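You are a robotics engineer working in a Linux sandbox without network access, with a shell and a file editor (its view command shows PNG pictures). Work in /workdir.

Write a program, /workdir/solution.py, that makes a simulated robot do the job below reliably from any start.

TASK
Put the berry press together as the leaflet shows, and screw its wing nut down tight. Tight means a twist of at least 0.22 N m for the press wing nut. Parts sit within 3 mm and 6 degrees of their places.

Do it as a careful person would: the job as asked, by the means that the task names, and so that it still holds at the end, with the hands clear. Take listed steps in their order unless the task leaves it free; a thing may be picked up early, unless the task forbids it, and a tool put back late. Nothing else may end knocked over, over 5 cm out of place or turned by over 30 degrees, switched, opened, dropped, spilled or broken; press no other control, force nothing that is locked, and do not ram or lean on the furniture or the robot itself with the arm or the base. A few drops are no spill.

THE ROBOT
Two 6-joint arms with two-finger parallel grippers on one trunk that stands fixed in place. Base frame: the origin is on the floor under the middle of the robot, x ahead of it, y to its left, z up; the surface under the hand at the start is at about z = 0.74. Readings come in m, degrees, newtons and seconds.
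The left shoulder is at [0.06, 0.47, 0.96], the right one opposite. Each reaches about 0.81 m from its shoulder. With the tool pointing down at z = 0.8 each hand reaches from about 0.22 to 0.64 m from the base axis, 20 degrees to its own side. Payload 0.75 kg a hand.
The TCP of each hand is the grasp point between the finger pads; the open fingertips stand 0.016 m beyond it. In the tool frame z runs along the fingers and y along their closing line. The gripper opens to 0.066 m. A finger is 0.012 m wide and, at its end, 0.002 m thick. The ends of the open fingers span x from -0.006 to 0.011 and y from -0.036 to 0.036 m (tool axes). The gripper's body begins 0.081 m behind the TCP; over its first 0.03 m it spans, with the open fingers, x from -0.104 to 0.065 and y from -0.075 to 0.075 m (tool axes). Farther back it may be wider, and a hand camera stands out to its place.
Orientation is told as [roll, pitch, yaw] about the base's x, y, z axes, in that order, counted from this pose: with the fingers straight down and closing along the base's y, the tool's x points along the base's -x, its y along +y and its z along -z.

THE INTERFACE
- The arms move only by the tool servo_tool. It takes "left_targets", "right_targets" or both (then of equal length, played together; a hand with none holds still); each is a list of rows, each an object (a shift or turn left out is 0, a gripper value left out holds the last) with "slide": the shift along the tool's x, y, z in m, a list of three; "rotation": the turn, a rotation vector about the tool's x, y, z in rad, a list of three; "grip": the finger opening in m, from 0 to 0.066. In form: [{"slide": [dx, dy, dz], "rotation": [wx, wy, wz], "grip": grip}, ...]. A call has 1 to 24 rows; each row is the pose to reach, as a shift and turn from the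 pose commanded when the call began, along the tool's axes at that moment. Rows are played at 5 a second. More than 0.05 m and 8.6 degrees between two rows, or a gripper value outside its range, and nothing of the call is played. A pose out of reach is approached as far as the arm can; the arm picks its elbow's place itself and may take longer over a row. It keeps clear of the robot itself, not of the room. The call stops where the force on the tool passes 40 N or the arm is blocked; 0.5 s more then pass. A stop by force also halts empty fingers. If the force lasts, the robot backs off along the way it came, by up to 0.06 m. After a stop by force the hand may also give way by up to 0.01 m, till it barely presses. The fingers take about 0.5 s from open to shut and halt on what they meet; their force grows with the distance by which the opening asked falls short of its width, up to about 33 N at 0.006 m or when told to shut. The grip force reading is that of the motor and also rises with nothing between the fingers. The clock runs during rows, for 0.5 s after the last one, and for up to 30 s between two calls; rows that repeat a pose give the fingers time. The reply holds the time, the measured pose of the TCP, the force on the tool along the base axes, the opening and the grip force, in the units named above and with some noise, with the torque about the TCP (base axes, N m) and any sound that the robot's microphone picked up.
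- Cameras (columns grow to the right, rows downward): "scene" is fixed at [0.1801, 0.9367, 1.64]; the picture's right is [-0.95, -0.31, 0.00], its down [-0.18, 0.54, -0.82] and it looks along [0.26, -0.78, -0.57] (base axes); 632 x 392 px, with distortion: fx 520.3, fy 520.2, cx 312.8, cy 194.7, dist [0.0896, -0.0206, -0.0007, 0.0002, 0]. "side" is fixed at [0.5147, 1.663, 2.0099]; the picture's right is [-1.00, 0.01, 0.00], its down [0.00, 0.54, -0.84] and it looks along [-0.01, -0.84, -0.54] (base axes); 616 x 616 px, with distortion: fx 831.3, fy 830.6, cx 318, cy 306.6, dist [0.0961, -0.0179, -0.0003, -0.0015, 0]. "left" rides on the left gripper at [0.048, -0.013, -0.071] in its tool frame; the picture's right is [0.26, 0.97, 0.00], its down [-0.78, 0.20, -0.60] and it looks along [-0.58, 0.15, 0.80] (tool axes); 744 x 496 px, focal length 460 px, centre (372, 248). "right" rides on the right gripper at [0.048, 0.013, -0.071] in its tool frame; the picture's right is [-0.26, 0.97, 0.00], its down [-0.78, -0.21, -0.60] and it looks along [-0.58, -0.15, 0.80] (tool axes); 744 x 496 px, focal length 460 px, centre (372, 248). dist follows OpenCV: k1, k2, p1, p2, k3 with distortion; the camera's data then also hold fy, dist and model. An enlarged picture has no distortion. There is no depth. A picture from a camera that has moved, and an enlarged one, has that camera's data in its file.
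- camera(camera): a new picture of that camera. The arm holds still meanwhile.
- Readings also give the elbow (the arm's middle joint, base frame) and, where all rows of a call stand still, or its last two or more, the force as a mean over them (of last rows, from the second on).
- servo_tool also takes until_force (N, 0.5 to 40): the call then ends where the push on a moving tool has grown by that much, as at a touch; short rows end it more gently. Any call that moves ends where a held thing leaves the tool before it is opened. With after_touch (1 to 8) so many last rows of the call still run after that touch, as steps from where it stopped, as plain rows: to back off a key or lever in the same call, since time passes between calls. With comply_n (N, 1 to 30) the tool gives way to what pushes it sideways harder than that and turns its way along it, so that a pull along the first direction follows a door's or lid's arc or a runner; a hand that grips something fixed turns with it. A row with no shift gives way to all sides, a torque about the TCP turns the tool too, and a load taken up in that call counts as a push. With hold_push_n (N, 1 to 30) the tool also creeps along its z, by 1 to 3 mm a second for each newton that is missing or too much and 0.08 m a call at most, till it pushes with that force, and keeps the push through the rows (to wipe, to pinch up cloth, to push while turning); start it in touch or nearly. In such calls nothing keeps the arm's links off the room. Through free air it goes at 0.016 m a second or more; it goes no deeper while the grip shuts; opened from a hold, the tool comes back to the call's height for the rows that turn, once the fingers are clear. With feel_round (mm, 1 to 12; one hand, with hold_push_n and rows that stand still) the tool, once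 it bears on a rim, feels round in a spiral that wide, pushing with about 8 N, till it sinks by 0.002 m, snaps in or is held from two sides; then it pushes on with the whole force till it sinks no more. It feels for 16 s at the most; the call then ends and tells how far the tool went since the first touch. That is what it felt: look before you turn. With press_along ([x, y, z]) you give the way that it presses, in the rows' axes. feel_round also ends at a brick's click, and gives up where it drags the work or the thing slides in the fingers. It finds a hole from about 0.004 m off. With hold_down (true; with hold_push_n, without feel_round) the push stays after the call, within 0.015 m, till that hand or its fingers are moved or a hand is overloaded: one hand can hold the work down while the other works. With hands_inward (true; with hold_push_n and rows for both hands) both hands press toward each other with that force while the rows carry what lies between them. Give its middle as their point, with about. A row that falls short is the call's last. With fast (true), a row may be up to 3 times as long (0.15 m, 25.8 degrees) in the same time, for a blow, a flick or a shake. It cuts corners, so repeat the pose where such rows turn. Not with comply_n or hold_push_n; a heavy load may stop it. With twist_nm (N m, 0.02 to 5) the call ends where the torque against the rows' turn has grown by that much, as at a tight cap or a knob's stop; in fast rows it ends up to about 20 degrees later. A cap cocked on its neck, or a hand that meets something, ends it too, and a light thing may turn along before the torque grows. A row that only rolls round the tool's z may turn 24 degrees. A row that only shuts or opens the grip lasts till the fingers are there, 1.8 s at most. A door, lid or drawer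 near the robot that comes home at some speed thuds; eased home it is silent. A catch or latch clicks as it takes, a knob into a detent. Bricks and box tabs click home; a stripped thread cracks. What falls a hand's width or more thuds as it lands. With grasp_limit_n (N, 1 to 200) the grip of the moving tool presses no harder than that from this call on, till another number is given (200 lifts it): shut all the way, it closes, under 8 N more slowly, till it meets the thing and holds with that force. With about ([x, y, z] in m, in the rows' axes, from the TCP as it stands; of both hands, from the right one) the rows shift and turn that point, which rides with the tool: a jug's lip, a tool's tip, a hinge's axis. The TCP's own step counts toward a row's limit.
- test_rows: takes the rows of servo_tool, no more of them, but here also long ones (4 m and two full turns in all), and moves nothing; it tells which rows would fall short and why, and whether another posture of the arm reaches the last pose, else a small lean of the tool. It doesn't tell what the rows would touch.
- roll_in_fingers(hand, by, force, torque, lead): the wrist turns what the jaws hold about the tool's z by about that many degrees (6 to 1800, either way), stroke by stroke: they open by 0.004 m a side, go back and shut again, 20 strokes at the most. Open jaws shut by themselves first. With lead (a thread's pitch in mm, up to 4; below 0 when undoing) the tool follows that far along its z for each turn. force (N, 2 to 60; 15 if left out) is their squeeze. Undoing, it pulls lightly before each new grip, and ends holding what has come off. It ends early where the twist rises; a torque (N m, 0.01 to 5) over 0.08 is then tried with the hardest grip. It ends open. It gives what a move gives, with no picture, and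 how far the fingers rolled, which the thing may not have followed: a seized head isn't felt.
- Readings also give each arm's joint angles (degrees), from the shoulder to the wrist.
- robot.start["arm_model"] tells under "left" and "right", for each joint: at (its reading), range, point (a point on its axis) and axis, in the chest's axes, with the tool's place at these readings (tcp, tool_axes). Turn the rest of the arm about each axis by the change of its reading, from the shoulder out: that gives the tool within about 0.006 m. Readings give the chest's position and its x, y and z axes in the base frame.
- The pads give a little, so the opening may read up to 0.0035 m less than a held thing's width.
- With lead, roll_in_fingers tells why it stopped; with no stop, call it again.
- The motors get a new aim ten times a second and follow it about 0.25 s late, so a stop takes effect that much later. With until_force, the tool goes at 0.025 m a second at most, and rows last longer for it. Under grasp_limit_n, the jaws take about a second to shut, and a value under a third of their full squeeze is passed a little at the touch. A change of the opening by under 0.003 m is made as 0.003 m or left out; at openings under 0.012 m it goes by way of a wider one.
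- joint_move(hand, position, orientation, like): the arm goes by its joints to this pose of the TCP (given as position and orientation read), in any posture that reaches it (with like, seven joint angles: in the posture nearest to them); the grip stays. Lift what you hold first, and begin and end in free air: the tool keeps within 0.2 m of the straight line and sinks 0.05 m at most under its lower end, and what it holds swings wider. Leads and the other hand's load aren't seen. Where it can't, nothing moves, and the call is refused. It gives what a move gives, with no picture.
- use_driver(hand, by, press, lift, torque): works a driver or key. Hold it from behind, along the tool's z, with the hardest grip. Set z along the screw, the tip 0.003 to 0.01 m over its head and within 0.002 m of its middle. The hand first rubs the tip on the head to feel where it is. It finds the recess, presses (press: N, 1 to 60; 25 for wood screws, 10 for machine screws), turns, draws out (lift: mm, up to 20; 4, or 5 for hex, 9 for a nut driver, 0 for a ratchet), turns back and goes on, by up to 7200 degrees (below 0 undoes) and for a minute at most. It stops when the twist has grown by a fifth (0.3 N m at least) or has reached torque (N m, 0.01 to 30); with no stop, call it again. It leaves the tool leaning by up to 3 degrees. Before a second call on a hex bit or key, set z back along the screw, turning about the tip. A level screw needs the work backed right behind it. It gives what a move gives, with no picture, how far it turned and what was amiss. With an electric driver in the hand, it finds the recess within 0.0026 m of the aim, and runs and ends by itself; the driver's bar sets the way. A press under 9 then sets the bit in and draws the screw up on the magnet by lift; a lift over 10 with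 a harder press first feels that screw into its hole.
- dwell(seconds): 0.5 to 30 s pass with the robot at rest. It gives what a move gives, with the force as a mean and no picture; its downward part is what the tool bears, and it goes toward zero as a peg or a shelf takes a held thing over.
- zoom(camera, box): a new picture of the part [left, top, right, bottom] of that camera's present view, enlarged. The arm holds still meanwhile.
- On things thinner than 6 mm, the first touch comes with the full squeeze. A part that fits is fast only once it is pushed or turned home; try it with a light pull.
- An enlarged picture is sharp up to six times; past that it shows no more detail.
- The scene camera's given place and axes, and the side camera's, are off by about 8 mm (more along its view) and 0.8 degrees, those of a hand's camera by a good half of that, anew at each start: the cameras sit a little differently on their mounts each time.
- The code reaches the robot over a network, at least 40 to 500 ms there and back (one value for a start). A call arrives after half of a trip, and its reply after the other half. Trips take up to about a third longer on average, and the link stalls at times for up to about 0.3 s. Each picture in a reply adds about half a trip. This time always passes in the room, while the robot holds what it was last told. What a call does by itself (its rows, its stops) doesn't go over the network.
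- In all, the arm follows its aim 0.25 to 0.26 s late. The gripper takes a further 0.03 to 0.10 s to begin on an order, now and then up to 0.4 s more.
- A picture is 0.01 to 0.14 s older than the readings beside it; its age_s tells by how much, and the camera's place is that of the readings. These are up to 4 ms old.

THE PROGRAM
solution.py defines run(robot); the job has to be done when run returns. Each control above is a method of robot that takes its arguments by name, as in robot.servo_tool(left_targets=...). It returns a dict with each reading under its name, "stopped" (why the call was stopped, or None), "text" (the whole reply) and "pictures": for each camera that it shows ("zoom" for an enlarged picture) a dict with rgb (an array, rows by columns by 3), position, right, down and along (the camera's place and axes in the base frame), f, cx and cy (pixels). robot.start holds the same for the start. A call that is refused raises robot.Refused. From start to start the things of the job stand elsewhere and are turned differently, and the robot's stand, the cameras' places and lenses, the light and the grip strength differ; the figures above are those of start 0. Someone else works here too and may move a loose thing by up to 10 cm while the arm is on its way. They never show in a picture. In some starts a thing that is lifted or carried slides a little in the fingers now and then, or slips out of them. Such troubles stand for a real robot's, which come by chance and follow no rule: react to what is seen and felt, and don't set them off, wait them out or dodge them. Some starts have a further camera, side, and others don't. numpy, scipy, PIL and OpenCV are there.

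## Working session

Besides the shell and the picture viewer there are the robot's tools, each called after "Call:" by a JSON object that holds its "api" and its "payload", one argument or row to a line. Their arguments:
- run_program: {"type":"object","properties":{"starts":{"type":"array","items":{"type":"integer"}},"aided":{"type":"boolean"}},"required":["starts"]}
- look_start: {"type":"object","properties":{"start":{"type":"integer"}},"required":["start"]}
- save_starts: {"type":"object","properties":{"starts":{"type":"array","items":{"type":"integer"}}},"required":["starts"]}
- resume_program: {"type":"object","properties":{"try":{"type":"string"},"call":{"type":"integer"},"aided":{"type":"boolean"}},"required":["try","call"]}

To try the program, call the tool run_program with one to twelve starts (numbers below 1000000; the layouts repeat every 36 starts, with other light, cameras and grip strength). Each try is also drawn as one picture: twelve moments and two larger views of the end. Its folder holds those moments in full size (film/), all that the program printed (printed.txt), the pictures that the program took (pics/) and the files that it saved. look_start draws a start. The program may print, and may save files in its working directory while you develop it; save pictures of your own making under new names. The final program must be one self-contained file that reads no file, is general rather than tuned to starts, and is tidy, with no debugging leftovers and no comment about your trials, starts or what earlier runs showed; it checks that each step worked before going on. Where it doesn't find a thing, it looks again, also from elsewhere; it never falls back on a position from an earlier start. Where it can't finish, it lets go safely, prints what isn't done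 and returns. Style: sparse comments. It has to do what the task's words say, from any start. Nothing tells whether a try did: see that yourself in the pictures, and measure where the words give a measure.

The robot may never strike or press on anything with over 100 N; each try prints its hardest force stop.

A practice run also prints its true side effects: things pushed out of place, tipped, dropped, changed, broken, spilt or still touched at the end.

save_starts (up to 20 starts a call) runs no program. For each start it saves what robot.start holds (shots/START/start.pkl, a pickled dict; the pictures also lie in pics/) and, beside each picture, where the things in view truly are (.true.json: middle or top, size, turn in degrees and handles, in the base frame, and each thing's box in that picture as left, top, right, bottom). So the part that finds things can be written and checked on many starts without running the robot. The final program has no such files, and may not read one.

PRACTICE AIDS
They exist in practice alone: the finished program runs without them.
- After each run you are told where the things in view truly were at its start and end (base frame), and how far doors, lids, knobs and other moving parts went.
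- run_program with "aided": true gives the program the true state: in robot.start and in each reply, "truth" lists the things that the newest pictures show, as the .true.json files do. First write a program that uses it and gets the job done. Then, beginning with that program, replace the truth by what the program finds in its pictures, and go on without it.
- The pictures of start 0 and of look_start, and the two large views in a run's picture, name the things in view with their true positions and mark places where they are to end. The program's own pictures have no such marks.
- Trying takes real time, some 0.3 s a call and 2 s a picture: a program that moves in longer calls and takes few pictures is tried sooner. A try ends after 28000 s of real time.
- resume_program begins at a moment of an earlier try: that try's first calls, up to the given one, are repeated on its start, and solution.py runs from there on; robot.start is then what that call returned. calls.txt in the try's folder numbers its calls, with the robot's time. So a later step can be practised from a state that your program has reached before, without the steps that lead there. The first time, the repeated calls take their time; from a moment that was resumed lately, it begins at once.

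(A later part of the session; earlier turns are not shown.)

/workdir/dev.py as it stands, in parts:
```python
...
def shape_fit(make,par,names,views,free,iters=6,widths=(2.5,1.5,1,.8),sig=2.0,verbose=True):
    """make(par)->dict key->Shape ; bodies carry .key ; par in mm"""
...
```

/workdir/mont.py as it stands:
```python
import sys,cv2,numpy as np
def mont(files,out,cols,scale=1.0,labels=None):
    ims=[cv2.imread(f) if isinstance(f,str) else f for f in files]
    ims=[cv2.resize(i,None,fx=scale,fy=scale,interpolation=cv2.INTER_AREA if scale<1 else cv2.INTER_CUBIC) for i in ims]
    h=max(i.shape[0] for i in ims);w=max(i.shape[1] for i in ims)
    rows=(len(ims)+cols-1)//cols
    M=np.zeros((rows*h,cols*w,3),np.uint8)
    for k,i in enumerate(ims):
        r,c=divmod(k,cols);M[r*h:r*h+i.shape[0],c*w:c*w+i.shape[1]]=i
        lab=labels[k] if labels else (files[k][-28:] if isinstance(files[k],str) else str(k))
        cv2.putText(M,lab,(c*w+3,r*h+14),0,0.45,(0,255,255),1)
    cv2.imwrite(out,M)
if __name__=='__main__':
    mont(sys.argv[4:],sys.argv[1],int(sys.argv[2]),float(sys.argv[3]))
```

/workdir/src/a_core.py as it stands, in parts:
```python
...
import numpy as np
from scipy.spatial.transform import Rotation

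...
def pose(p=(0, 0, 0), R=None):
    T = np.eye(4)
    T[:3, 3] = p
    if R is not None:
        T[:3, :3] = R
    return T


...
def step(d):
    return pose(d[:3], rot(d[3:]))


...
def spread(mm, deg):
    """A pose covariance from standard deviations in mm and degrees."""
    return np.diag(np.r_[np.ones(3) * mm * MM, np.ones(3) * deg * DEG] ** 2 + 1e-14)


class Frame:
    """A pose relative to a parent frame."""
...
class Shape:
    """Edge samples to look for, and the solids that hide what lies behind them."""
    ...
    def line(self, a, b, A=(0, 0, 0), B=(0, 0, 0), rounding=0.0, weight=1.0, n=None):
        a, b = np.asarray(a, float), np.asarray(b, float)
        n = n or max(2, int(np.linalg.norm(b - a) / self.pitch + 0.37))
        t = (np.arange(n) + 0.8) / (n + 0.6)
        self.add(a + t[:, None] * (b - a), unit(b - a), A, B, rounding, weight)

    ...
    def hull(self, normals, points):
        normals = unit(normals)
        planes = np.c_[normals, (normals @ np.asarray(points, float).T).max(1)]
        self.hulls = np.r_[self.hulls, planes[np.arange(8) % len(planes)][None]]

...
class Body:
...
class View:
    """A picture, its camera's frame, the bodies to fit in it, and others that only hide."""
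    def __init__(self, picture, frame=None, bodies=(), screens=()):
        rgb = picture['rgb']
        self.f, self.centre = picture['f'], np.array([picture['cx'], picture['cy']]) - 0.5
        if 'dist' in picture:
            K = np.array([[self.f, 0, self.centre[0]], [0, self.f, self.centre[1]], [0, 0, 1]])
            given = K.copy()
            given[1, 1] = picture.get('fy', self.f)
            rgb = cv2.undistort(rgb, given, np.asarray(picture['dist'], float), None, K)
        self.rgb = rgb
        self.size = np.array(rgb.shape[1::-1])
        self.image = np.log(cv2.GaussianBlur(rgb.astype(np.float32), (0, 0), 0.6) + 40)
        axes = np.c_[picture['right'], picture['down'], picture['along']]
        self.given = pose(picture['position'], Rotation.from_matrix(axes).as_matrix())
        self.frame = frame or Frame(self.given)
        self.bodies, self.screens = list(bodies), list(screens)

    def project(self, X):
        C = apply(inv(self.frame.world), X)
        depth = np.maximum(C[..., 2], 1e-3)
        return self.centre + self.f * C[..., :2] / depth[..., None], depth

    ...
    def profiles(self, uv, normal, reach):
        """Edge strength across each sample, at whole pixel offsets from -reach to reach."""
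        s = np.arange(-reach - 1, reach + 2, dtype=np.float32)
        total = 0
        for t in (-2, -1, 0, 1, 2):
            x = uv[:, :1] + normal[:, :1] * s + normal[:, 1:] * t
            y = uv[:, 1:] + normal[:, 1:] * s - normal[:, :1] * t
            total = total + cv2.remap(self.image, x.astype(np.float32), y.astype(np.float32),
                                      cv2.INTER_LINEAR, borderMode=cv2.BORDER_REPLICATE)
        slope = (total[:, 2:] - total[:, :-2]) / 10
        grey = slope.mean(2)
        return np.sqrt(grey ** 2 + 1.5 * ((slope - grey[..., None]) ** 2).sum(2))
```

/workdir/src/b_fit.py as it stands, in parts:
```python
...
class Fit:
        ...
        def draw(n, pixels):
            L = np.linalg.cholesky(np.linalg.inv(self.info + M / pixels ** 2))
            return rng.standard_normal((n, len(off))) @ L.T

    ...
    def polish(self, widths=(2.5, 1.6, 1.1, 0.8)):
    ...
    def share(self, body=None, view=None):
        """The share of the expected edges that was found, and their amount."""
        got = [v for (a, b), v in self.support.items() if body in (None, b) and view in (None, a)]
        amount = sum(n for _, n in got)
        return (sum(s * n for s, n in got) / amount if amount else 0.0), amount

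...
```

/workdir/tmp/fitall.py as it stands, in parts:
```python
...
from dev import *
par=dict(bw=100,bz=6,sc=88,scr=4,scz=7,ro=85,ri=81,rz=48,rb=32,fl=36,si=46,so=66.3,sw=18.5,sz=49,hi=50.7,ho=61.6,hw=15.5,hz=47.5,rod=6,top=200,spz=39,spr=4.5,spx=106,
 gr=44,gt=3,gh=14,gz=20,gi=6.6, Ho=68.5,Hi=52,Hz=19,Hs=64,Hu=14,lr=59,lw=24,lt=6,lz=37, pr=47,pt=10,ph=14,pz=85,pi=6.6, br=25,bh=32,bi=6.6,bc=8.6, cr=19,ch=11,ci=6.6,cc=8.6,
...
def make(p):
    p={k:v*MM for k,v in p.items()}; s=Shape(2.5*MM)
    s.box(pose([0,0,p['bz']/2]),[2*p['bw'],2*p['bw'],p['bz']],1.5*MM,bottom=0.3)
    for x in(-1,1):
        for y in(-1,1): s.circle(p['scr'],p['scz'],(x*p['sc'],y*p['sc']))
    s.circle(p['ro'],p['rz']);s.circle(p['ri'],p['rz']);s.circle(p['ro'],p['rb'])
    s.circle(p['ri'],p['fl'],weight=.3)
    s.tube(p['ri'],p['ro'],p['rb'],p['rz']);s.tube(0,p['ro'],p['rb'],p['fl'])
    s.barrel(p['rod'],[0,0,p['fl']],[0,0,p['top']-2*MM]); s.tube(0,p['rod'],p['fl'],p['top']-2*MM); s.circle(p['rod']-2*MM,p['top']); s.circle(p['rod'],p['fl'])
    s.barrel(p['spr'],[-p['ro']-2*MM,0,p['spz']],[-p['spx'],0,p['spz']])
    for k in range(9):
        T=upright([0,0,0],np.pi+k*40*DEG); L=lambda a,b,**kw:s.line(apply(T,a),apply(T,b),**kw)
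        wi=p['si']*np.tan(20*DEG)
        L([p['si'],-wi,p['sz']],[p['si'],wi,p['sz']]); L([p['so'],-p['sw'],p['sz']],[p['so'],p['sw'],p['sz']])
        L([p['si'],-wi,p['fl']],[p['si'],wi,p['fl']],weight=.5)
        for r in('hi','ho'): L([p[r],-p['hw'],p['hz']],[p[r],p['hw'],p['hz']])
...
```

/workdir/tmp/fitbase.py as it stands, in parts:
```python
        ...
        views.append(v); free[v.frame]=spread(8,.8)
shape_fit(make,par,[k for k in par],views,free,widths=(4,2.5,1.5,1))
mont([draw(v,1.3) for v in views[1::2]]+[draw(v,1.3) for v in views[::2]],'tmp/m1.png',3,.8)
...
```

View /workdir/tmp/m1.png

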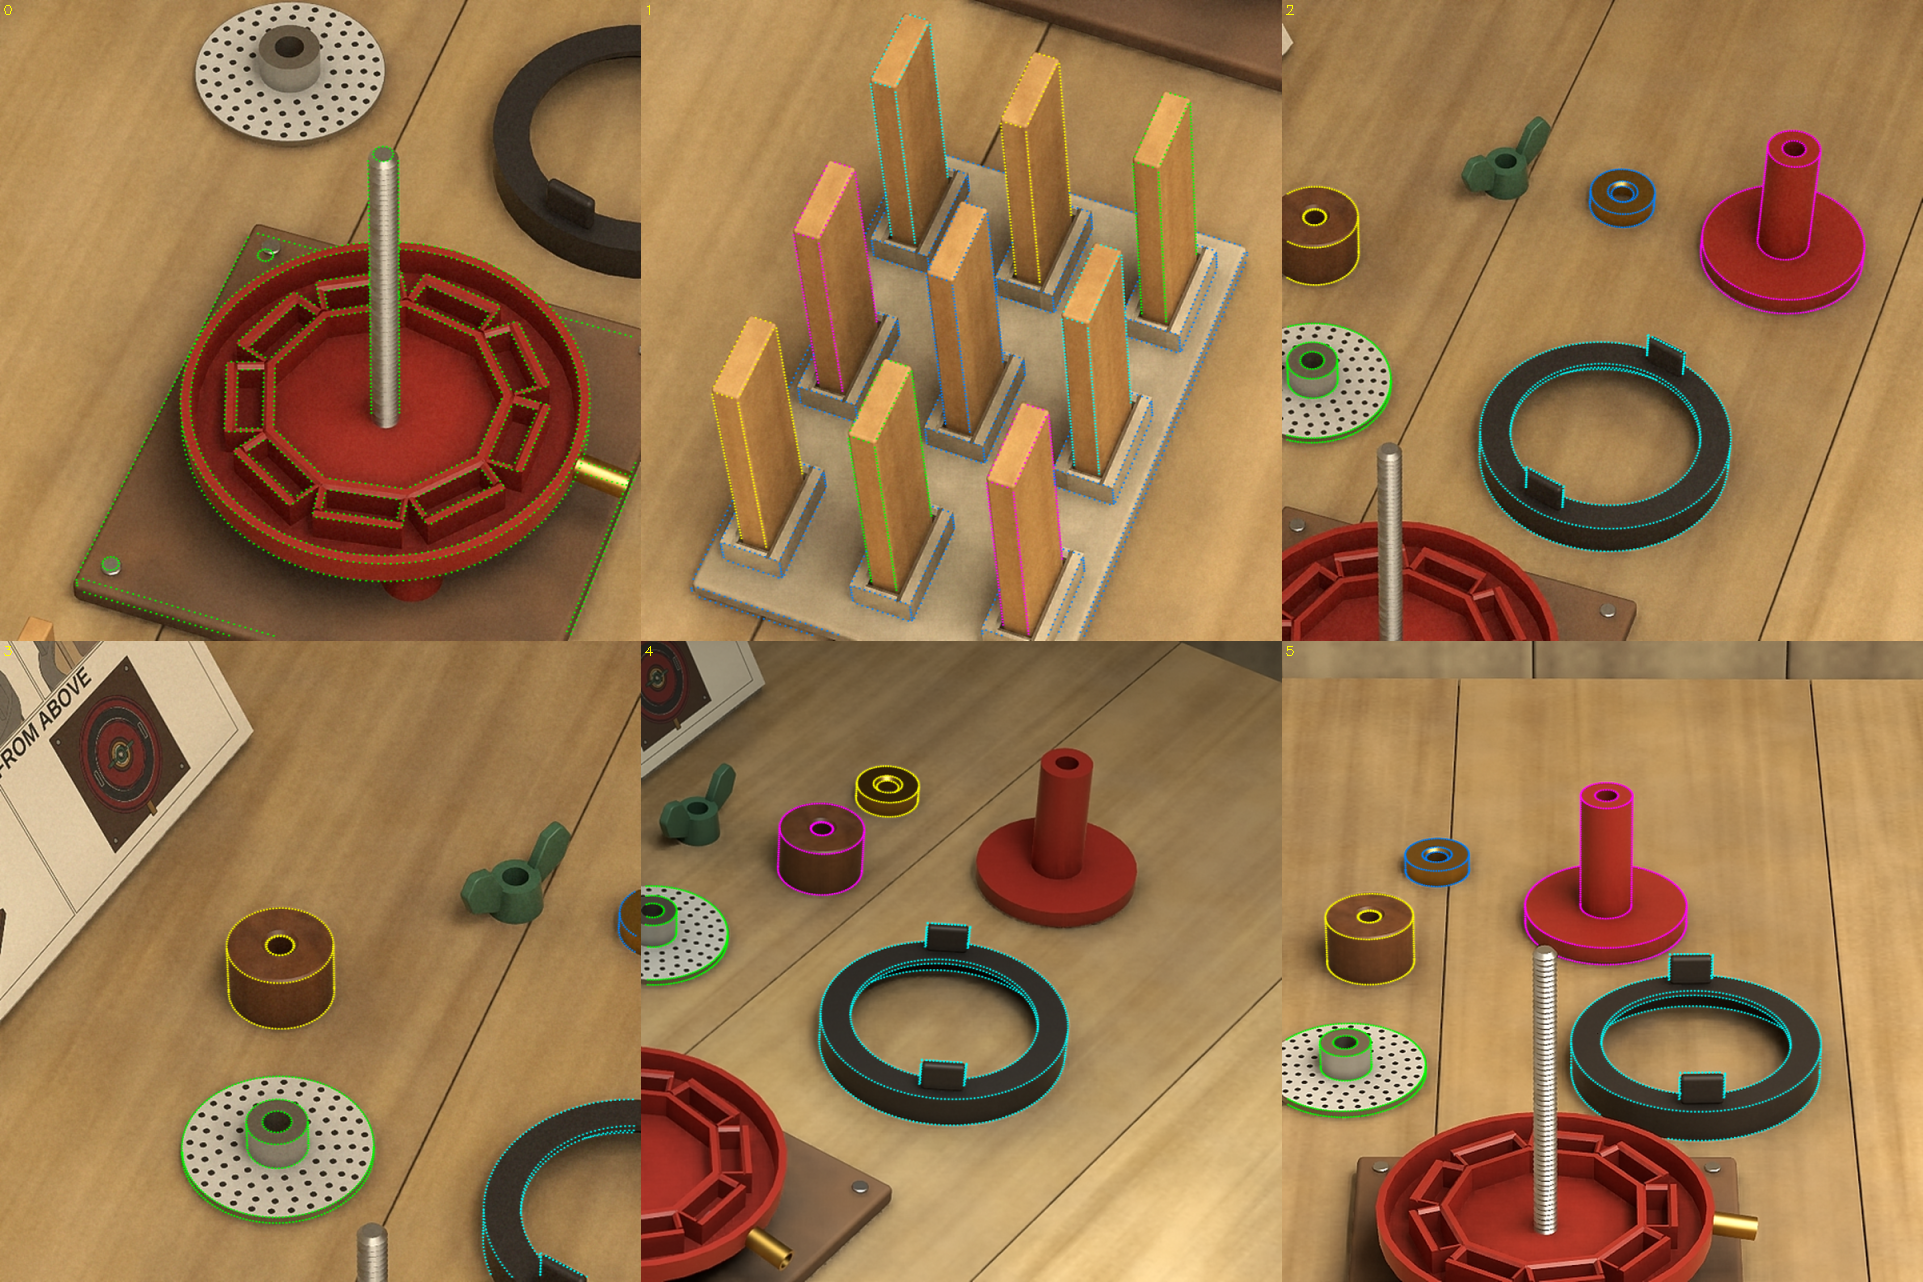

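```bash
cd /workdir; python3 - <<'E'
s=open('src/a_core.py').read()
s=s.replace("""        self.image = np.log(cv2.GaussianBlur(rgb.astype(np.float32), (0, 0), 0.6) + 40)
""","""        self.image = cv2.GaussianBlur(rgb.astype(np.float32), (0, 0), 0.6)
""")
s=s.replace("""        slope = (total[:, 2:] - total[:, :-2]) / 10
""","""        level = uniform_filter1d(total, 11, axis=1, mode='nearest')[:, 1:-1] + 5 * 40
        slope = (total[:, 2:] - total[:, :-2]) / (2 * level)
""")
s=s.replace("from scipy.spatial","from scipy.ndimage import uniform_filter1d\nfrom scipy.spatial")
open('src/a_core.py','w').write(s)
E
time python3 tmp/fitall.py fl=42 rb=38 bz=12 scz=13 scr=4 sc=88 lt=6 lz=37 spr=4.5 spz=44 bh=32 bi=6.6 bc=8.6 pt=11 | tail -4; python3 - <<'E'
import cv2
im=cv2.imread('/workdir/tmp/m1.png'); cv2.imwrite('/workdir/tmp/m1.png',im[:640,:1300])
E
```

```text
bw=99.97(0.02) bz=10.32(0.08) sc=88.89(0.06) scr=3.14(0.06) scz=10.67(0.09) ro=84.70(0.02) ri=80.66(0.02) rz=53.14(0.04) rb=41.20(0.06) fl=40.11(0.07) si=45.92(0.02) so=66.08(0.02) sw=18.34(0.03) sz=54.17(0.04) hi=50.49(0.03) ho=61.44(0.03) hw=15.50(0.03) hz=52.58(0.04) rod=5.85(0.02) top=204.88(0.10) spz=43.55(0.10) spr=1.95(0.06) gr=43.53(0.02) gt=3.92(0.05) gh=13.93(0.03) gz=19.84(0.06) gi=6.60(0.06) Ho=68.30(0.02) Hi=51.82(0.02) Hz=18.77(0.04) Hs=65.23(0.07) Hu=15.75(0.06) lr=59.78(0.05) lw=23.88(0.08) lt=5.78(0.09) lz=36.12(0.06) pr=46.77(0.04) pt=11.38(0.09) ph=14.81(0.04) pz=84.54(0.11) pi=6.59(0.11) br=24.86(0.02) bh=30.21(0.06) bi=6.33(0.05) bc=6.70(0.05) cr=18.85(0.03) ch=10.77(0.07) ci=6.59(0.06) cc=8.66(0.05) sx=30.26(0.02) st=9.59(0.01) rw=132.12(0.03) rl=190.38(0.06) rt=7.67(0.04) kw=36.70(0.04) kt=21.77(0.02) kz=20.08(0.04) rms 0.46 inl 0.8
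[ 0.53 -0.05  0.74] 0.05223529106184202
[ 0.53   -0.0502  0.74  ] -0.026975881619274174
[ 0.5302 -0.0501  0.74  ] -0.06041994324102946
real	0m32.538s
user	0m42.962s
sys	0m0.650s
```

View /workdir/tmp/m1.png

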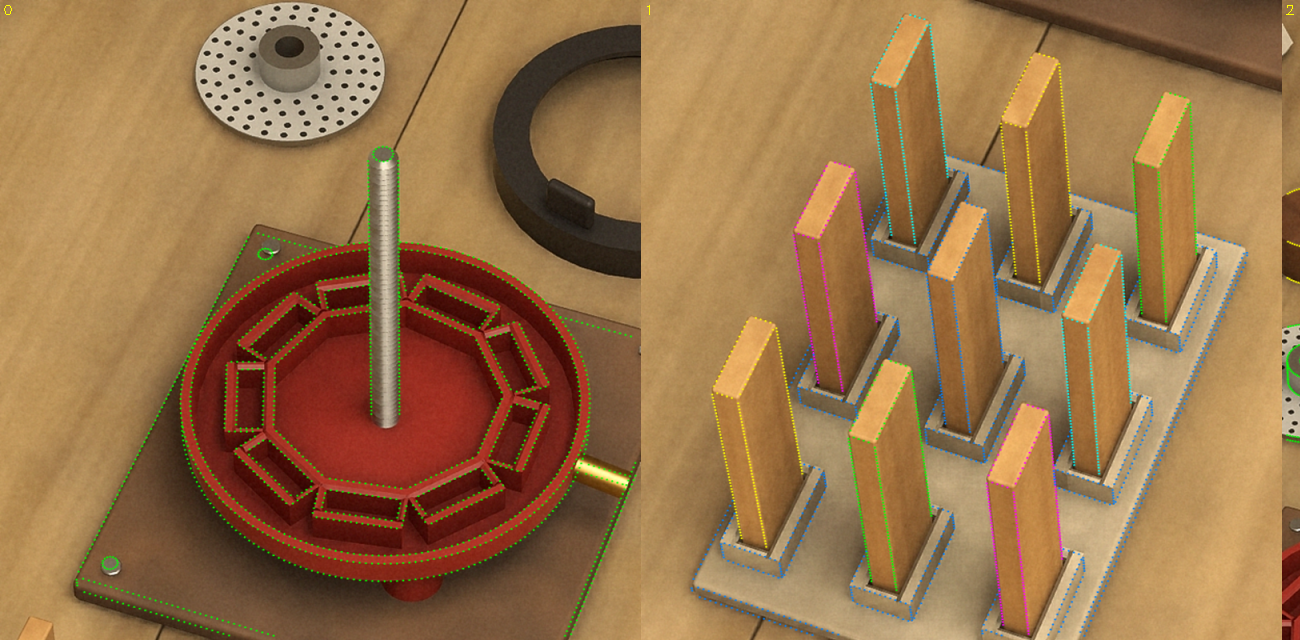

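```bash
cd /workdir; sed -i "s/\[2\*p\['bw'\],2\*p\['bw'\],p\['bz'\]\]/[2*p['bw'],2*p['bl'],p['bz']]/; s/(x\*p\['sc'\],y\*p\['sc'\])/(x*p['sc'],y*p['sd'])/; s/par=dict(bw=100,/par=dict(bw=100,bl=105,sd=93,/; s/s.tube(0,p\['ro'\],p\['rb'\],p\['fl'\])/s.tube(0,p['ro']-2*MM,p['fl']-3*MM,p['fl'])/" tmp/fitall.py; python3 tmp/fitall.py fl=41 bz=10 scz=11 scr=4 sc=88 bh=32 bi=6.6 bc=8.6| tail -4 | cut -c1-420;  python3 - <<'E'
import cv2
im=cv2.imread('/workdir/tmp/m1.png'); cv2.imwrite('/workdir/tmp/m1.png',im[:640,:640])
E
cat > solution.py <<'E'
import numpy as np, pickle
def run(robot):
    log=[]
    robot.joint_move(hand='left',position=[0.42,0.48,0.85],orientation=[0,15,0])
    for g in (0.066,0.04,0.02,0.0):
        r=robot.servo_tool(left_targets=[{'grip':g}]*5,right_targets=[{'grip':g}]*5)
        for h in('left','right'): log.append((h,robot.camera(camera=h)['pictures'][h],r))
        print(r['left_gripper_width'],r['right_gripper_width'],r['left_finger_force'],r['right_finger_force'])
    pickle.dump(log,open('log.pkl','wb'))
E
```

```text
bw=99.91(0.02) bl=105.08(0.04) sd=91.94(0.07) bz=10.85(0.06) sc=87.11(0.06) scr=4.06(0.04) scz=13.63(0.08) ro=84.70(0.02) ri=80.64(0.02) rz=53.14(0.04) rb=41.21(0.06) fl=39.94(0.07) si=45.93(0.02) so=66.08(0.02) sw=18.34(0.03) sz=54.17(0.04) hi=50.49(0.03) ho=61.44(0.03) hw=15.50(0.03) hz=52.58(0.04) rod=5.84(0.02) top=204.90(0.10) spz=43.43(0.10) spr=1.90(0.06) gr=43.53(0.02) gt=3.92(0.05) gh=13.94(0.03) gz=19.84(0.
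[ 0.53 -0.05  0.74] 0.049455495374004566
[ 0.53   -0.0502  0.74  ] 0.02482705517229672
[ 0.5302 -0.0501  0.74  ] -0.003916514409163048
```

Call:
{"api": "run_program", "payload": {
  "starts": [0,17]
}}

```text
start 0: the program ran to its end; ended at 11 s after 13 calls; force stops 0; side effects: none; picture: runs/007_start0/film.png
truly, at the start (base frame, m): press stave middle [0.502, 0.284, 0.803], turned -90.0 degrees; press stave middle [0.502, 0.22, 0.803], turned -90.0 degrees; press stave middle [0.502, 0.156, 0.803], turned -90.0 degrees; press stave middle [0.55, 0.284, 0.803], turned -90.0 degrees; press stave middle [0.55, 0.22, 0.803], turned -90.0 degrees; press stave middle [0.55, 0.156, 0.803], turned -90.0 degrees; press stave middle [0.598, 0.284, 0.803], turned -90.0 degrees; press stave middle [0.598, 0.22, 0.803], turned -90.0 degrees; press stave middle [0.598, 0.156, 0.803], turned -90.0 degrees; drain grid middle [0.641, -0.251, 0.75], turned -78.0 degrees; basket hoop middle [0.449, -0.254, 0.758], turned -88.0 degrees; pressing plate middle [0.497, -0.409, 0.783], turned -74.0 degrees; pressing block middle [0.632, -0.366, 0.756], turned -81.0 degrees; thrust collar middle [0.597, -0.468, 0.745], turned -83.0 degrees; press wing nut middle [0.724, -0.395, 0.758], turned -124.0 degrees
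truly, at the end (base frame, m): press stave middle [0.502, 0.284, 0.803], turned -90.0 degrees; press stave middle [0.502, 0.22, 0.803], turned -90.0 degrees; press stave middle [0.502, 0.156, 0.803], turned -90.0 degrees; press stave middle [0.55, 0.284, 0.803], turned -90.0 degrees; press stave middle [0.55, 0.22, 0.803], turned -90.0 degrees; press stave middle [0.55, 0.156, 0.803], turned -90.0 degrees; press stave middle [0.598, 0.284, 0.803], turned -90.0 degrees; press stave middle [0.598, 0.22, 0.803], turned -90.0 degrees; press stave middle [0.598, 0.156, 0.803], turned -90.0 degrees; drain grid middle [0.641, -0.251, 0.75], turned -78.0 degrees; basket hoop middle [0.449, -0.254, 0.758], turned -88.0 degrees; pressing plate middle [0.497, -0.409, 0.783], turned -74.0 degrees; pressing block middle [0.632, -0.366, 0.756], turned -81.0 degrees; thrust collar middle [0.597, -0.468, 0.745], turned -83.0 degrees; press wing nut middle [0.724, -0.395, 0.758], turned -124.0 degrees
0.066 0.066 0.0 0.0
0.04 0.04 0.0 0.1
0.02 0.02 0.0 0.1
0.0 0.0 26.0 25.9

start 17: the program ran to its end; ended at 9 s after 13 calls; force stops 0; side effects: none; picture: runs/007_start17/film.png
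truly, at the start (base frame, m): press stave middle [0.502, 0.284, 0.803], turned -90.0 degrees; press stave middle [0.502, 0.22, 0.803], turned -90.0 degrees; press stave middle [0.502, 0.156, 0.803], turned -90.0 degrees; press stave middle [0.55, 0.284, 0.803], turned -90.0 degrees; press stave middle [0.55, 0.22, 0.803], turned -90.0 degrees; press stave middle [0.55, 0.156, 0.803], turned -90.0 degrees; press stave middle [0.598, 0.284, 0.803], turned -90.0 degrees; press stave middle [0.598, 0.22, 0.803], turned -90.0 degrees; press stave middle [0.598, 0.156, 0.803], turned -90.0 degrees; drain grid middle [0.668, -0.253, 0.75], turned -87.0 degrees; basket hoop middle [0.483, -0.279, 0.758], turned -57.0 degrees; pressing plate middle [0.516, -0.444, 0.783], turned -101.0 degrees; pressing block middle [0.63, -0.366, 0.756], turned -89.0 degrees; thrust collar middle [0.64, -0.449, 0.745], turned -115.0 degrees; press wing nut middle [0.71, -0.35, 0.758], turned -91.0 degrees
truly, at the end (base frame, m): press stave middle [0.502, 0.284, 0.803], turned -90.0 degrees; press stave middle [0.502, 0.22, 0.803], turned -90.0 degrees; press stave middle [0.502, 0.156, 0.803], turned -90.0 degrees; press stave middle [0.55, 0.284, 0.803], turned -90.0 degrees; press stave middle [0.55, 0.22, 0.803], turned -90.0 degrees; press stave middle [0.55, 0.156, 0.803], turned -90.0 degrees; press stave middle [0.598, 0.284, 0.803], turned -90.0 degrees; press stave middle [0.598, 0.22, 0.803], turned -90.0 degrees; press stave middle [0.598, 0.156, 0.803], turned -90.0 degrees; drain grid middle [0.668, -0.253, 0.75], turned -87.0 degrees; basket hoop middle [0.483, -0.279, 0.758], turned -57.0 degrees; pressing plate middle [0.516, -0.444, 0.783], turned -101.0 degrees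; pressing block middle [0.63, -0.366, 0.756], turned -89.0 degrees; thrust collar middle [0.64, -0.449, 0.745], turned -115.0 degrees; press wing nut middle [0.71, -0.35, 0.758], turned -91.0 degrees
0.066 0.066 0.1 0.1
0.04 0.04 0.0 0.1
0.0199 0.0199 0.0 0.0
0.0 0.0 26.1 25.5
```

View /workdir/tmp/m1.png

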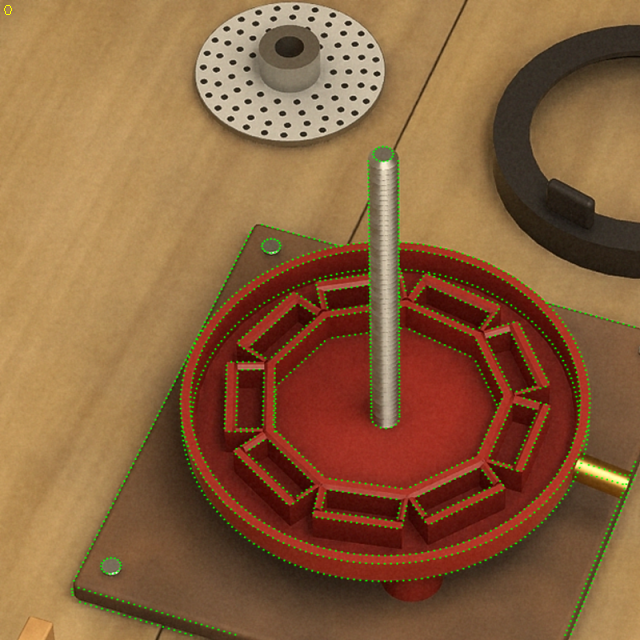

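```bash
cd /workdir
python3 - <<'E'
import pickle,cv2,numpy as np
from mont import mont
log=pickle.load(open('runs/007_start0/log.pkl','rb'))
ims=[(255*(log[i][1]['rgb'][...,::-1]/255.)**.55).astype(np.uint8) for i in (0,2,4,6)]
mont(ims,'tmp/m1.png',2,1.0)
E
```

```text
(no output)
```

View /workdir/tmp/m1.png

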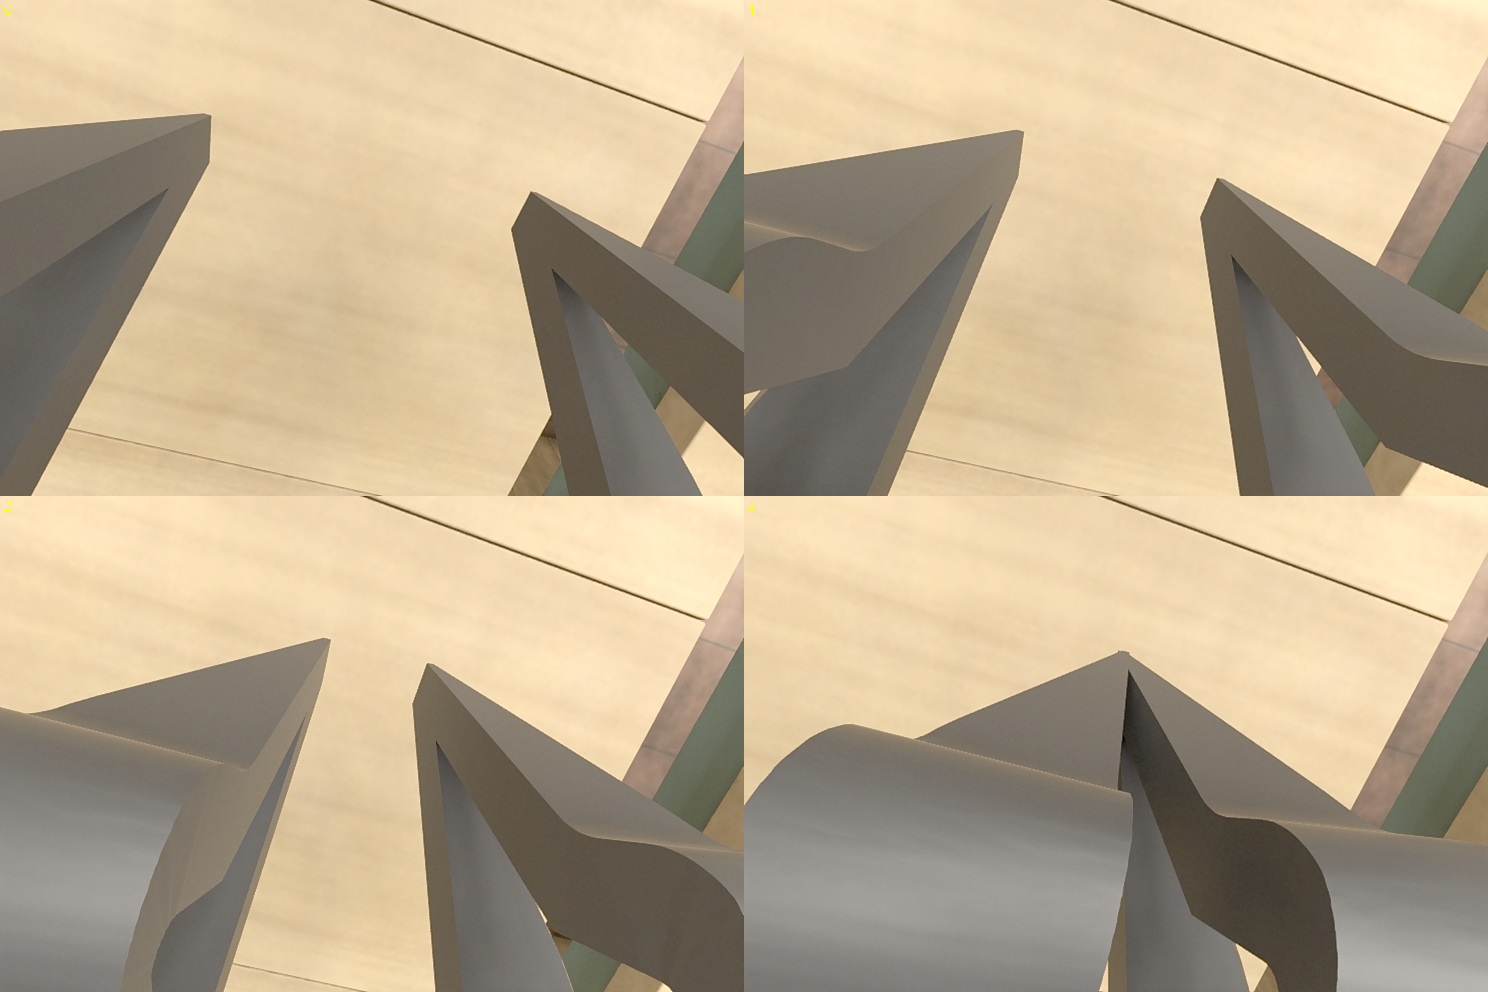

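```bash
cd /workdir; cat > tmp/fitfinger.py <<'E'
import sys; sys.path.insert(0,'/workdir')
from dev import *
DOWN=np.diag([-1.,1,-1])
def reading(r,h): return pose(r[h+'_position'],Rotation.from_euler('xyz',r[h+'_orientation'],degrees=True).as_matrix()@DOWN)
par=dict(tip=16,xa=5,xb=-5,ka=22,kb=-22,hz=4,hx=0,ha=14,hb=-14,t0=1.5,t1=12,y0=0,y1=0)
def finger(p,side):
    p={k:v*MM for k,v in p.items()}; s=Shape(1*MM); tip=p['tip']; z1=-.022
    def P(x,z,o=0):
        f=(tip-z)/(tip-z1); return np.array([x,side*(p['y0']+(p['y1']-p['y0'])*f+o*(p['t0']+(p['t1']-p['t0'])*f)),z])
    s.line(P(p['xa'],tip),P(p['xb'],tip))
    s.line(P(p['xa'],tip,1),P(p['ka'],z1,1)); s.line(P(p['xb'],tip),P(p['kb'],z1))
    s.line(P(p['xa'],tip),P(p['ka'],z1),weight=.5)
    s.line(P(p['hx'],p['hz']),P(p['ha'],z1),weight=.5); s.line(P(p['hx'],p['hz']),P(p['hb'],z1),weight=.5)
    pts=[P(x,z,o) for o in(0,1) for x,z in((p['xa'],tip),(p['xb'],tip),(p['ka'],z1),(p['kb'],z1))]
    from scipy.spatial import ConvexHull
    eq=np.unique(ConvexHull(pts).equations.round(5),axis=0)
    s.hull(eq[:8,:3],pts)
    return s
make=lambda p:{1:finger(p,1),-1:finger(p,-1)}
if os.path.exists('tmp/fpar.pkl'): par.update(pickle.load(open('tmp/fpar.pkl','rb')))
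for a in sys.argv[1:]:
    k,v=a.split('='); par[k]=float(v)
S=make(par); views=[];free={};G={'left':[],'right':[]}
def mkview(pic,r,h,F=None):
    w=r[h+'_gripper_width']; bs=[]
    for sd in(1,-1):
        b=Body(S[sd],Frame(pose([0,sd*w/2,0]))); b.key=sd; bs.append(b)
    v=View(pic,F,bs); M=inv(reading(r,h))@v.given; G[h].append(M)
    if F is None: v.frame=Frame(M)
    v.M=M; v.h=h
    return v
for st in range(36):
    s=pickle.load(open(f'shots/{st}/start.pkl','rb'))
    for h in('left','right'):
        v=mkview(s['pictures'][h],s,h); Fit([v],{v.frame:spread(4,.5)}).run(70); views.append(v); free[v.frame]=spread(4,.4)
        v.frame.T0=v.M
for st in(0,17):
    log=pickle.load(open(f'runs/007_start{st}/log.pkl','rb'))
    for k,h in enumerate(('left','right')):
        views.append(mkview(log[2+k][1],log[2+k][2],h,views[2*st+k].frame))
_F=Fit.__init__
def init(self,v,fr):
    _F(self,v,fr); self.prior=[getattr(f,'T0',f.T).copy() for f in self.frames]
Fit.__init__=init
fit=shape_fit(make,par,[k for k in par if k not in('tip','y0','y1')],views,free,widths=(5,3,1.5,1),iters=8,sig=5)
for h in G:
    print(h,np.mean(G[h],0)[:3].round(4).tolist())
    D=np.array([gap(v.M,v.frame.T) for v in views[:72] if v.h==h]); D2=np.array([v.frame.T[:3,3]-v.M[:3,3] for v in views[:72] if v.h==h])
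    print(' mean',D2.mean(0)/MM,D.mean(0)[3:]/DEG,'sd',D.std(0)[:3]/MM,D.std(0)[3:]/DEG,'max',abs(D).max(0)[:3]/MM)
fit.polish(); print(np.array([fit.share(view=v)[0] for v in views]).round(2))
def br(v):
    v.rgb=(255*(v.rgb/255.)**.6).astype(np.uint8); return draw(v)
mont([br(views[i]) for i in (0,11,72,75)],'tmp/m1.png',2,.9)
pickle.dump(par,open('tmp/fpar.pkl','wb'))
E
time python3 tmp/fitfinger.py
```

```text
xa=9.73(0.49) xb=-4.69(0.47) ka=22.45(0.48) kb=-11.10(0.47) hz=9.76(0.48) hx=-5.74(0.47) ha=23.48(0.63) hb=-11.10(0.47) t0=-0.48(0.04) t1=0.25(0.03) rms 0.64 inl 0.61
left [[0.2562, -0.7755, -0.577, 0.048], [0.9666, 0.2057, 0.1528, -0.0126], [0.0001, -0.5969, 0.8023, -0.0698]]
 mean [-0.4278  2.0711  0.6452] [ 0.2491 -1.0237 -0.778 ] sd [4.3219 2.9911 3.0887] [1.3857 1.0093 0.6832] max [10.9139  8.7167  7.0961]
right [[-0.2559, -0.7757, -0.5769, 0.048], [0.9667, -0.2053, -0.1526, 0.0127], [-0.0, -0.5967, 0.8024, -0.0704]]
 mean [ 0.0588 -0.8141 -1.0444] [0.344  0.9408 0.3652] sd [5.7613 4.207  3.2449] [1.3241 0.7949 0.9534] max [13.1064  9.1925 11.7619]
[0.54 0.35 0.61 0.6  0.57 0.61 0.73 0.43 0.75 0.7  0.75 0.61 0.62 0.66 0.67 0.53 0.64 0.73 0.57 0.71 0.57 0.48 0.68 0.74 0.39 0.34 0.49 0.76 0.51 0.6  0.48 0.69 0.73
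 0.75 0.58 0.72 0.5  0.68 0.83 0.21 0.6  0.64 0.83 0.7  0.68 0.74 0.56 0.74 0.43 0.73 0.43 0.62 0.47 0.61 0.55 0.48 0.42 0.69 0.67 0.69 0.58 0.72 0.81 0.59 0.69 0.29
 0.43 0.85 0.58 0.53 0.81 0.76 0.49 0.64 0.51 0.45]
real	0m16.107s
user	0m26.535s
sys	0m1.286s
```

View /workdir/tmp/m1.png

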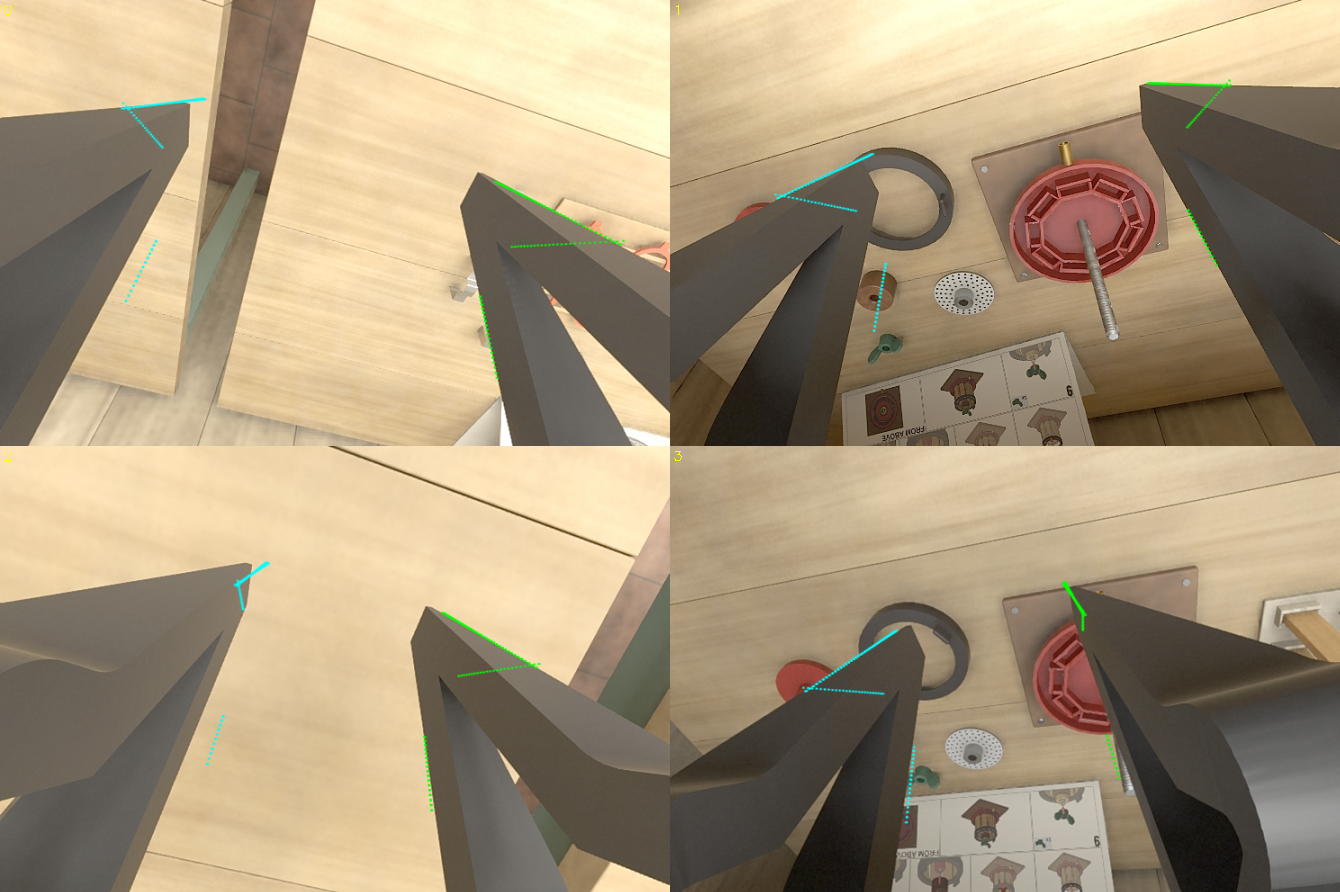

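```bash
cd /workdir; cat > tmp/f2.py <<'E'
import sys; sys.path.insert(0,'/workdir')
from dev import *
from scipy.optimize import least_squares
DOWN=np.diag([-1.,1,-1])
def reading(r,h): return pose(r[h+'_position'],Rotation.from_euler('xyz',r[h+'_orientation'],degrees=True).as_matrix()@DOWN)
for st in range(5):
    s=pickle.load(open(f'shots/{st}/start.pkl','rb'))
    print([ (inv(reading(s,h))@View(s['pictures'][h]).given)[:3,3] for h in('left','right')])
log=pickle.load(open('runs/007_start0/log.pkl','rb'))
v=View(log[0][1]); M=inv(reading(log[0][2],'left'))@v.given; print(M[:3,3])
obs=[(66,-1,(211,115),(209,162),(168,188),None),(66,1,(531,192),(511,230),(552,268),None),(40,-1,(280,132),(274,177),(249,203),(102,367)),(40,1,(473,178),(456,218),(487,253),(641,447)),(20,-1,(330,143),(323,187),(306,216),(223,384)),(20,1,(427,167),(413,208),(436,243),None),(0,1,None,None,None,(447,418))]
def res(x):
    v.frame.T=M@step(x[:6]*[MM,MM,MM,DEG,DEG,DEG]); o=list(x[:6]/[4,4,4,.4,.4,.4])
    P=[(x[6],x[11],16),(-x[6],x[11],16),(0,x[12],x[7]),(x[8],x[13],x[9])]
    for w,sd,*uv in obs:
        for p,u in zip(P,uv):
            if u: o+=list(v.project(np.array([p[0],sd*(w/2+p[1]),p[2]])*MM)[0]+.5-u)
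    return np.array(o+[x[10]])
r=least_squares(res,[0]*6+[5,4,14,-30,0,0,0,0]); print(r.x,r.cost); res(r.x)
def back(u,y):
    W=v.frame.T; d=W[:3,:3]@np.r_[(np.array(u)-.5-v.centre)/v.f,1]; return ((W[:3,3]+d*(y*MM-W[1,3])/d[1])/MM).round(1)
for n,u,y in [('near',(0,202),-33),('far',(32,495),-33),('h1',(0,296),-33),('h2',(0,477),-33),('near',(743,352),33),('far',(567,495),33),('h1',(743,457),33),('h2',(611,495),33),('knee',(116,251),-20),('knee',(672,352),20),('knee',(580,336),10),('top',(645,348),10),('o',(700,380),10),('o',(743,420),10),('knee',(470,315),0),('top',(530,325),0),('o',(577,370),0),('o',(593,460),0)]: print(n,back(u,y))
E
python3 tmp/f2.py
```

```text
[array([ 0.0481, -0.0126, -0.0698]), array([ 0.0479,  0.0129, -0.0705])]
[array([ 0.0477, -0.0125, -0.0701]), array([ 0.0477,  0.0126, -0.0707])]
[array([ 0.0479, -0.0125, -0.0701]), array([ 0.048 ,  0.0129, -0.0708])]
[array([ 0.0486, -0.0125, -0.0701]), array([ 0.0479,  0.0129, -0.0706])]
[array([ 0.0463, -0.0121, -0.0679]), array([ 0.048 ,  0.0126, -0.0701])]
[ 0.0478 -0.0123 -0.0697]
[  0.6428   2.6053   2.8638  -0.3428  -0.7731   0.3501   5.0574  -3.0452   8.9551 -44.4065  -0.       0.0501   1.4303   5.1857] 17.71227638068125
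near [ 20.6 -33.  -40.3]
far [-11.7 -33.  -46.6]
h1 [ 13.4 -33.  -42.8]
h2 [ -3.4 -33.  -48.7]
near [ 18.9  33.  -38.7]
far [-15.2  33.  -37.1]
h1 [ 12.4  33.  -46. ]
h2 [ -6.5  33.  -41. ]
knee [ 27.4 -20.  -50.5]
knee [ 21.7  20.  -43.9]
knee [ 23.4  10.  -45.8]
top [ 27.7  10.  -50.6]
o [ 29.5  10.  -54.2]
o [ 30.2  10.  -56.9]
knee [ 25.9   0.  -48.6]
top [ 30.9   0.  -54.1]
o [ 32.6   0.  -57.9]
o [ 31.6   0.  -60.8]
```

```bash
cd /workdir; python3 - <<'E'
s=open('tmp/f2.py').read()
s=s.replace("return ((W[:3,3]+d*(y*MM-W[1,3])/d[1])/MM).round(1)","n=np.array([0,1 if y>=0 else -1,.083]); return ((W[:3,3]+d*(abs(y)*MM+.083*.016-n@W[:3,3])/(n@d))/MM).round(1)")
s=s.replace("for st in range(5)","for st in range(0)")
s+="""
# outer silhouette: intersect with the near side plane
a=np.array([5.06,16]); b=back((743,352),33)[[0,2]]
nrm=np.array([b[1]-a[1],0,-(b[0]-a[0])]); W=v.frame.T
for u in [(207,114),(0,131),(534,192),(743,293)]:
    d=W[:3,:3]@np.r_[(np.array(u)-.5-v.centre)/v.f,1]; o=W[:3,3]/MM; print(u,(o+d*(nrm@([a[0],0,a[1]]-o))/(nrm@d)).round(1))
"""
open('tmp/f2.py','w').write(s)
E
python3 tmp/f2.py
```

```text
[ 0.0478 -0.0123 -0.0697]
[  0.6428   2.6053   2.8638  -0.3428  -0.7731   0.3501   5.0574  -3.0452   8.9551 -44.4065  -0.       0.0501   1.4303   5.1857] 17.71227638068125
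near [ 16.2 -37.2 -34.8]
far [-23.8 -37.8 -41.7]
h1 [  7.3 -37.4 -37.6]
h2 [-14.1 -38.  -44.2]
near [ 16.4  37.3 -35.7]
far [-20.9  37.2 -34.1]
h1 [  8.8  37.9 -43.4]
h2 [-11.8  37.5 -38.1]
knee [ 18.7 -24.7 -41.1]
knee [ 18.3  24.7 -40.1]
knee [ 18.6  14.7 -40.6]
top [ 23.6  15.1 -46. ]
o [ 25.6  15.5 -50.3]
o [ 26.3  15.8 -53.5]
knee [ 17.9   4.6 -39.8]
top [ 24.5   5.2 -46.9]
o [ 26.4   5.7 -52.1]
o [ 24.5   6.  -56.3]
(207, 114) [  4.9 -34.1  16.9]
(0, 131) [ 12.3 -48.6 -17.2]
(534, 192) [ 5.1 33.7 15.8]
(743, 293) [ 12.5  54.  -17.7]
```

```bash
cd /workdir; rm tmp/fpar.pkl; python3 - <<'E'
s=open('tmp/fitfinger.py').read()
s=s.replace("par=dict(tip=16,xa=5,xb=-5,ka=22,kb=-22,hz=4,hx=0,ha=14,hb=-14,t0=1.5,t1=12,y0=0,y1=0)","par=dict(tip=16,xa=5.06,xb=-5.06,ka=16.3,kb=-21.3,hz=-3,hx=0,ha=6.8,hb=-10.7,t0=0.9,t1=20,y0=0,y1=4.2)").replace("z1=-.022","z1=-.035")
s=s.replace("""    from scipy.spatial import ConvexHull
    eq=np.unique(ConvexHull(pts).equations.round(5),axis=0)
    s.hull(eq[:8,:3],pts)
""","""    q=np.array(pts); c=q.mean(0); N=[]
    for i,j,k in((0,1,2),(4,5,6),(0,2,6),(1,3,7),(0,1,4),(2,3,6)):
        n=np.cross(q[j]-q[i],q[k]-q[i]); N.append(n*np.sign(n@(q[i]-c)))
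    s.hull(N,pts)
""")
s=s.replace("[k for k in par if k not in('tip','y0','y1')]","[k for k in par]")
open('tmp/fitfinger.py','w').write(s)
E
python3 tmp/fitfinger.py >/dev/null; python3 tmp/fitfinger.py
```

```text
tip=18.05(0.47) xa=8.41(0.46) xb=-1.72(0.46) ka=19.19(0.47) kb=-19.12(0.49) hz=-0.34(0.47) hx=2.41(0.46) ha=9.66(0.47) hb=-9.13(0.49) t0=1.61(0.03) t1=19.57(0.16) y0=0.37(0.03) y1=4.73(0.05) rms 0.33 inl 0.82
left [[0.2562, -0.7755, -0.577, 0.048], [0.9666, 0.2057, 0.1528, -0.0126], [0.0001, -0.5969, 0.8023, -0.0698]]
 mean [-0.6075  1.0618  1.6291] [ 0.1555 -0.3587 -0.0941] sd [2.7146 2.9651 6.1039] [0.2934 0.347  0.3259] max [ 5.7174  6.6433 13.9593]
right [[-0.2559, -0.7757, -0.5769, 0.048], [0.9667, -0.2053, -0.1526, 0.0127], [-0.0, -0.5967, 0.8024, -0.0704]]
 mean [ 0.5877 -0.5363 -1.6081] [0.2267 0.3413 0.1116] sd [2.772  3.3633 5.4139] [0.3277 0.3178 0.3452] max [ 8.471   8.4064 13.0011]
[0.95 0.95 0.98 0.94 0.95 0.94 0.94 0.96 0.94 0.97 0.95 0.99 0.95 0.92 0.99 0.96 0.94 0.91 0.97 0.93 0.94 0.97 0.99 0.96 0.98 0.99 0.91 0.99 0.38 0.96 0.91 0.94 0.95
 0.92 0.95 0.95 0.94 0.98 0.94 0.95 0.92 0.93 0.99 0.96 0.94 0.95 0.96 0.94 0.98 0.96 0.99 0.94 0.98 0.97 0.99 0.9  0.97 0.98 0.95 0.96 0.98 0.96 0.92 0.96 0.97 0.95
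 0.99 0.99 0.97 0.94 0.97 0.98 0.93 0.85 0.95 0.84]
```

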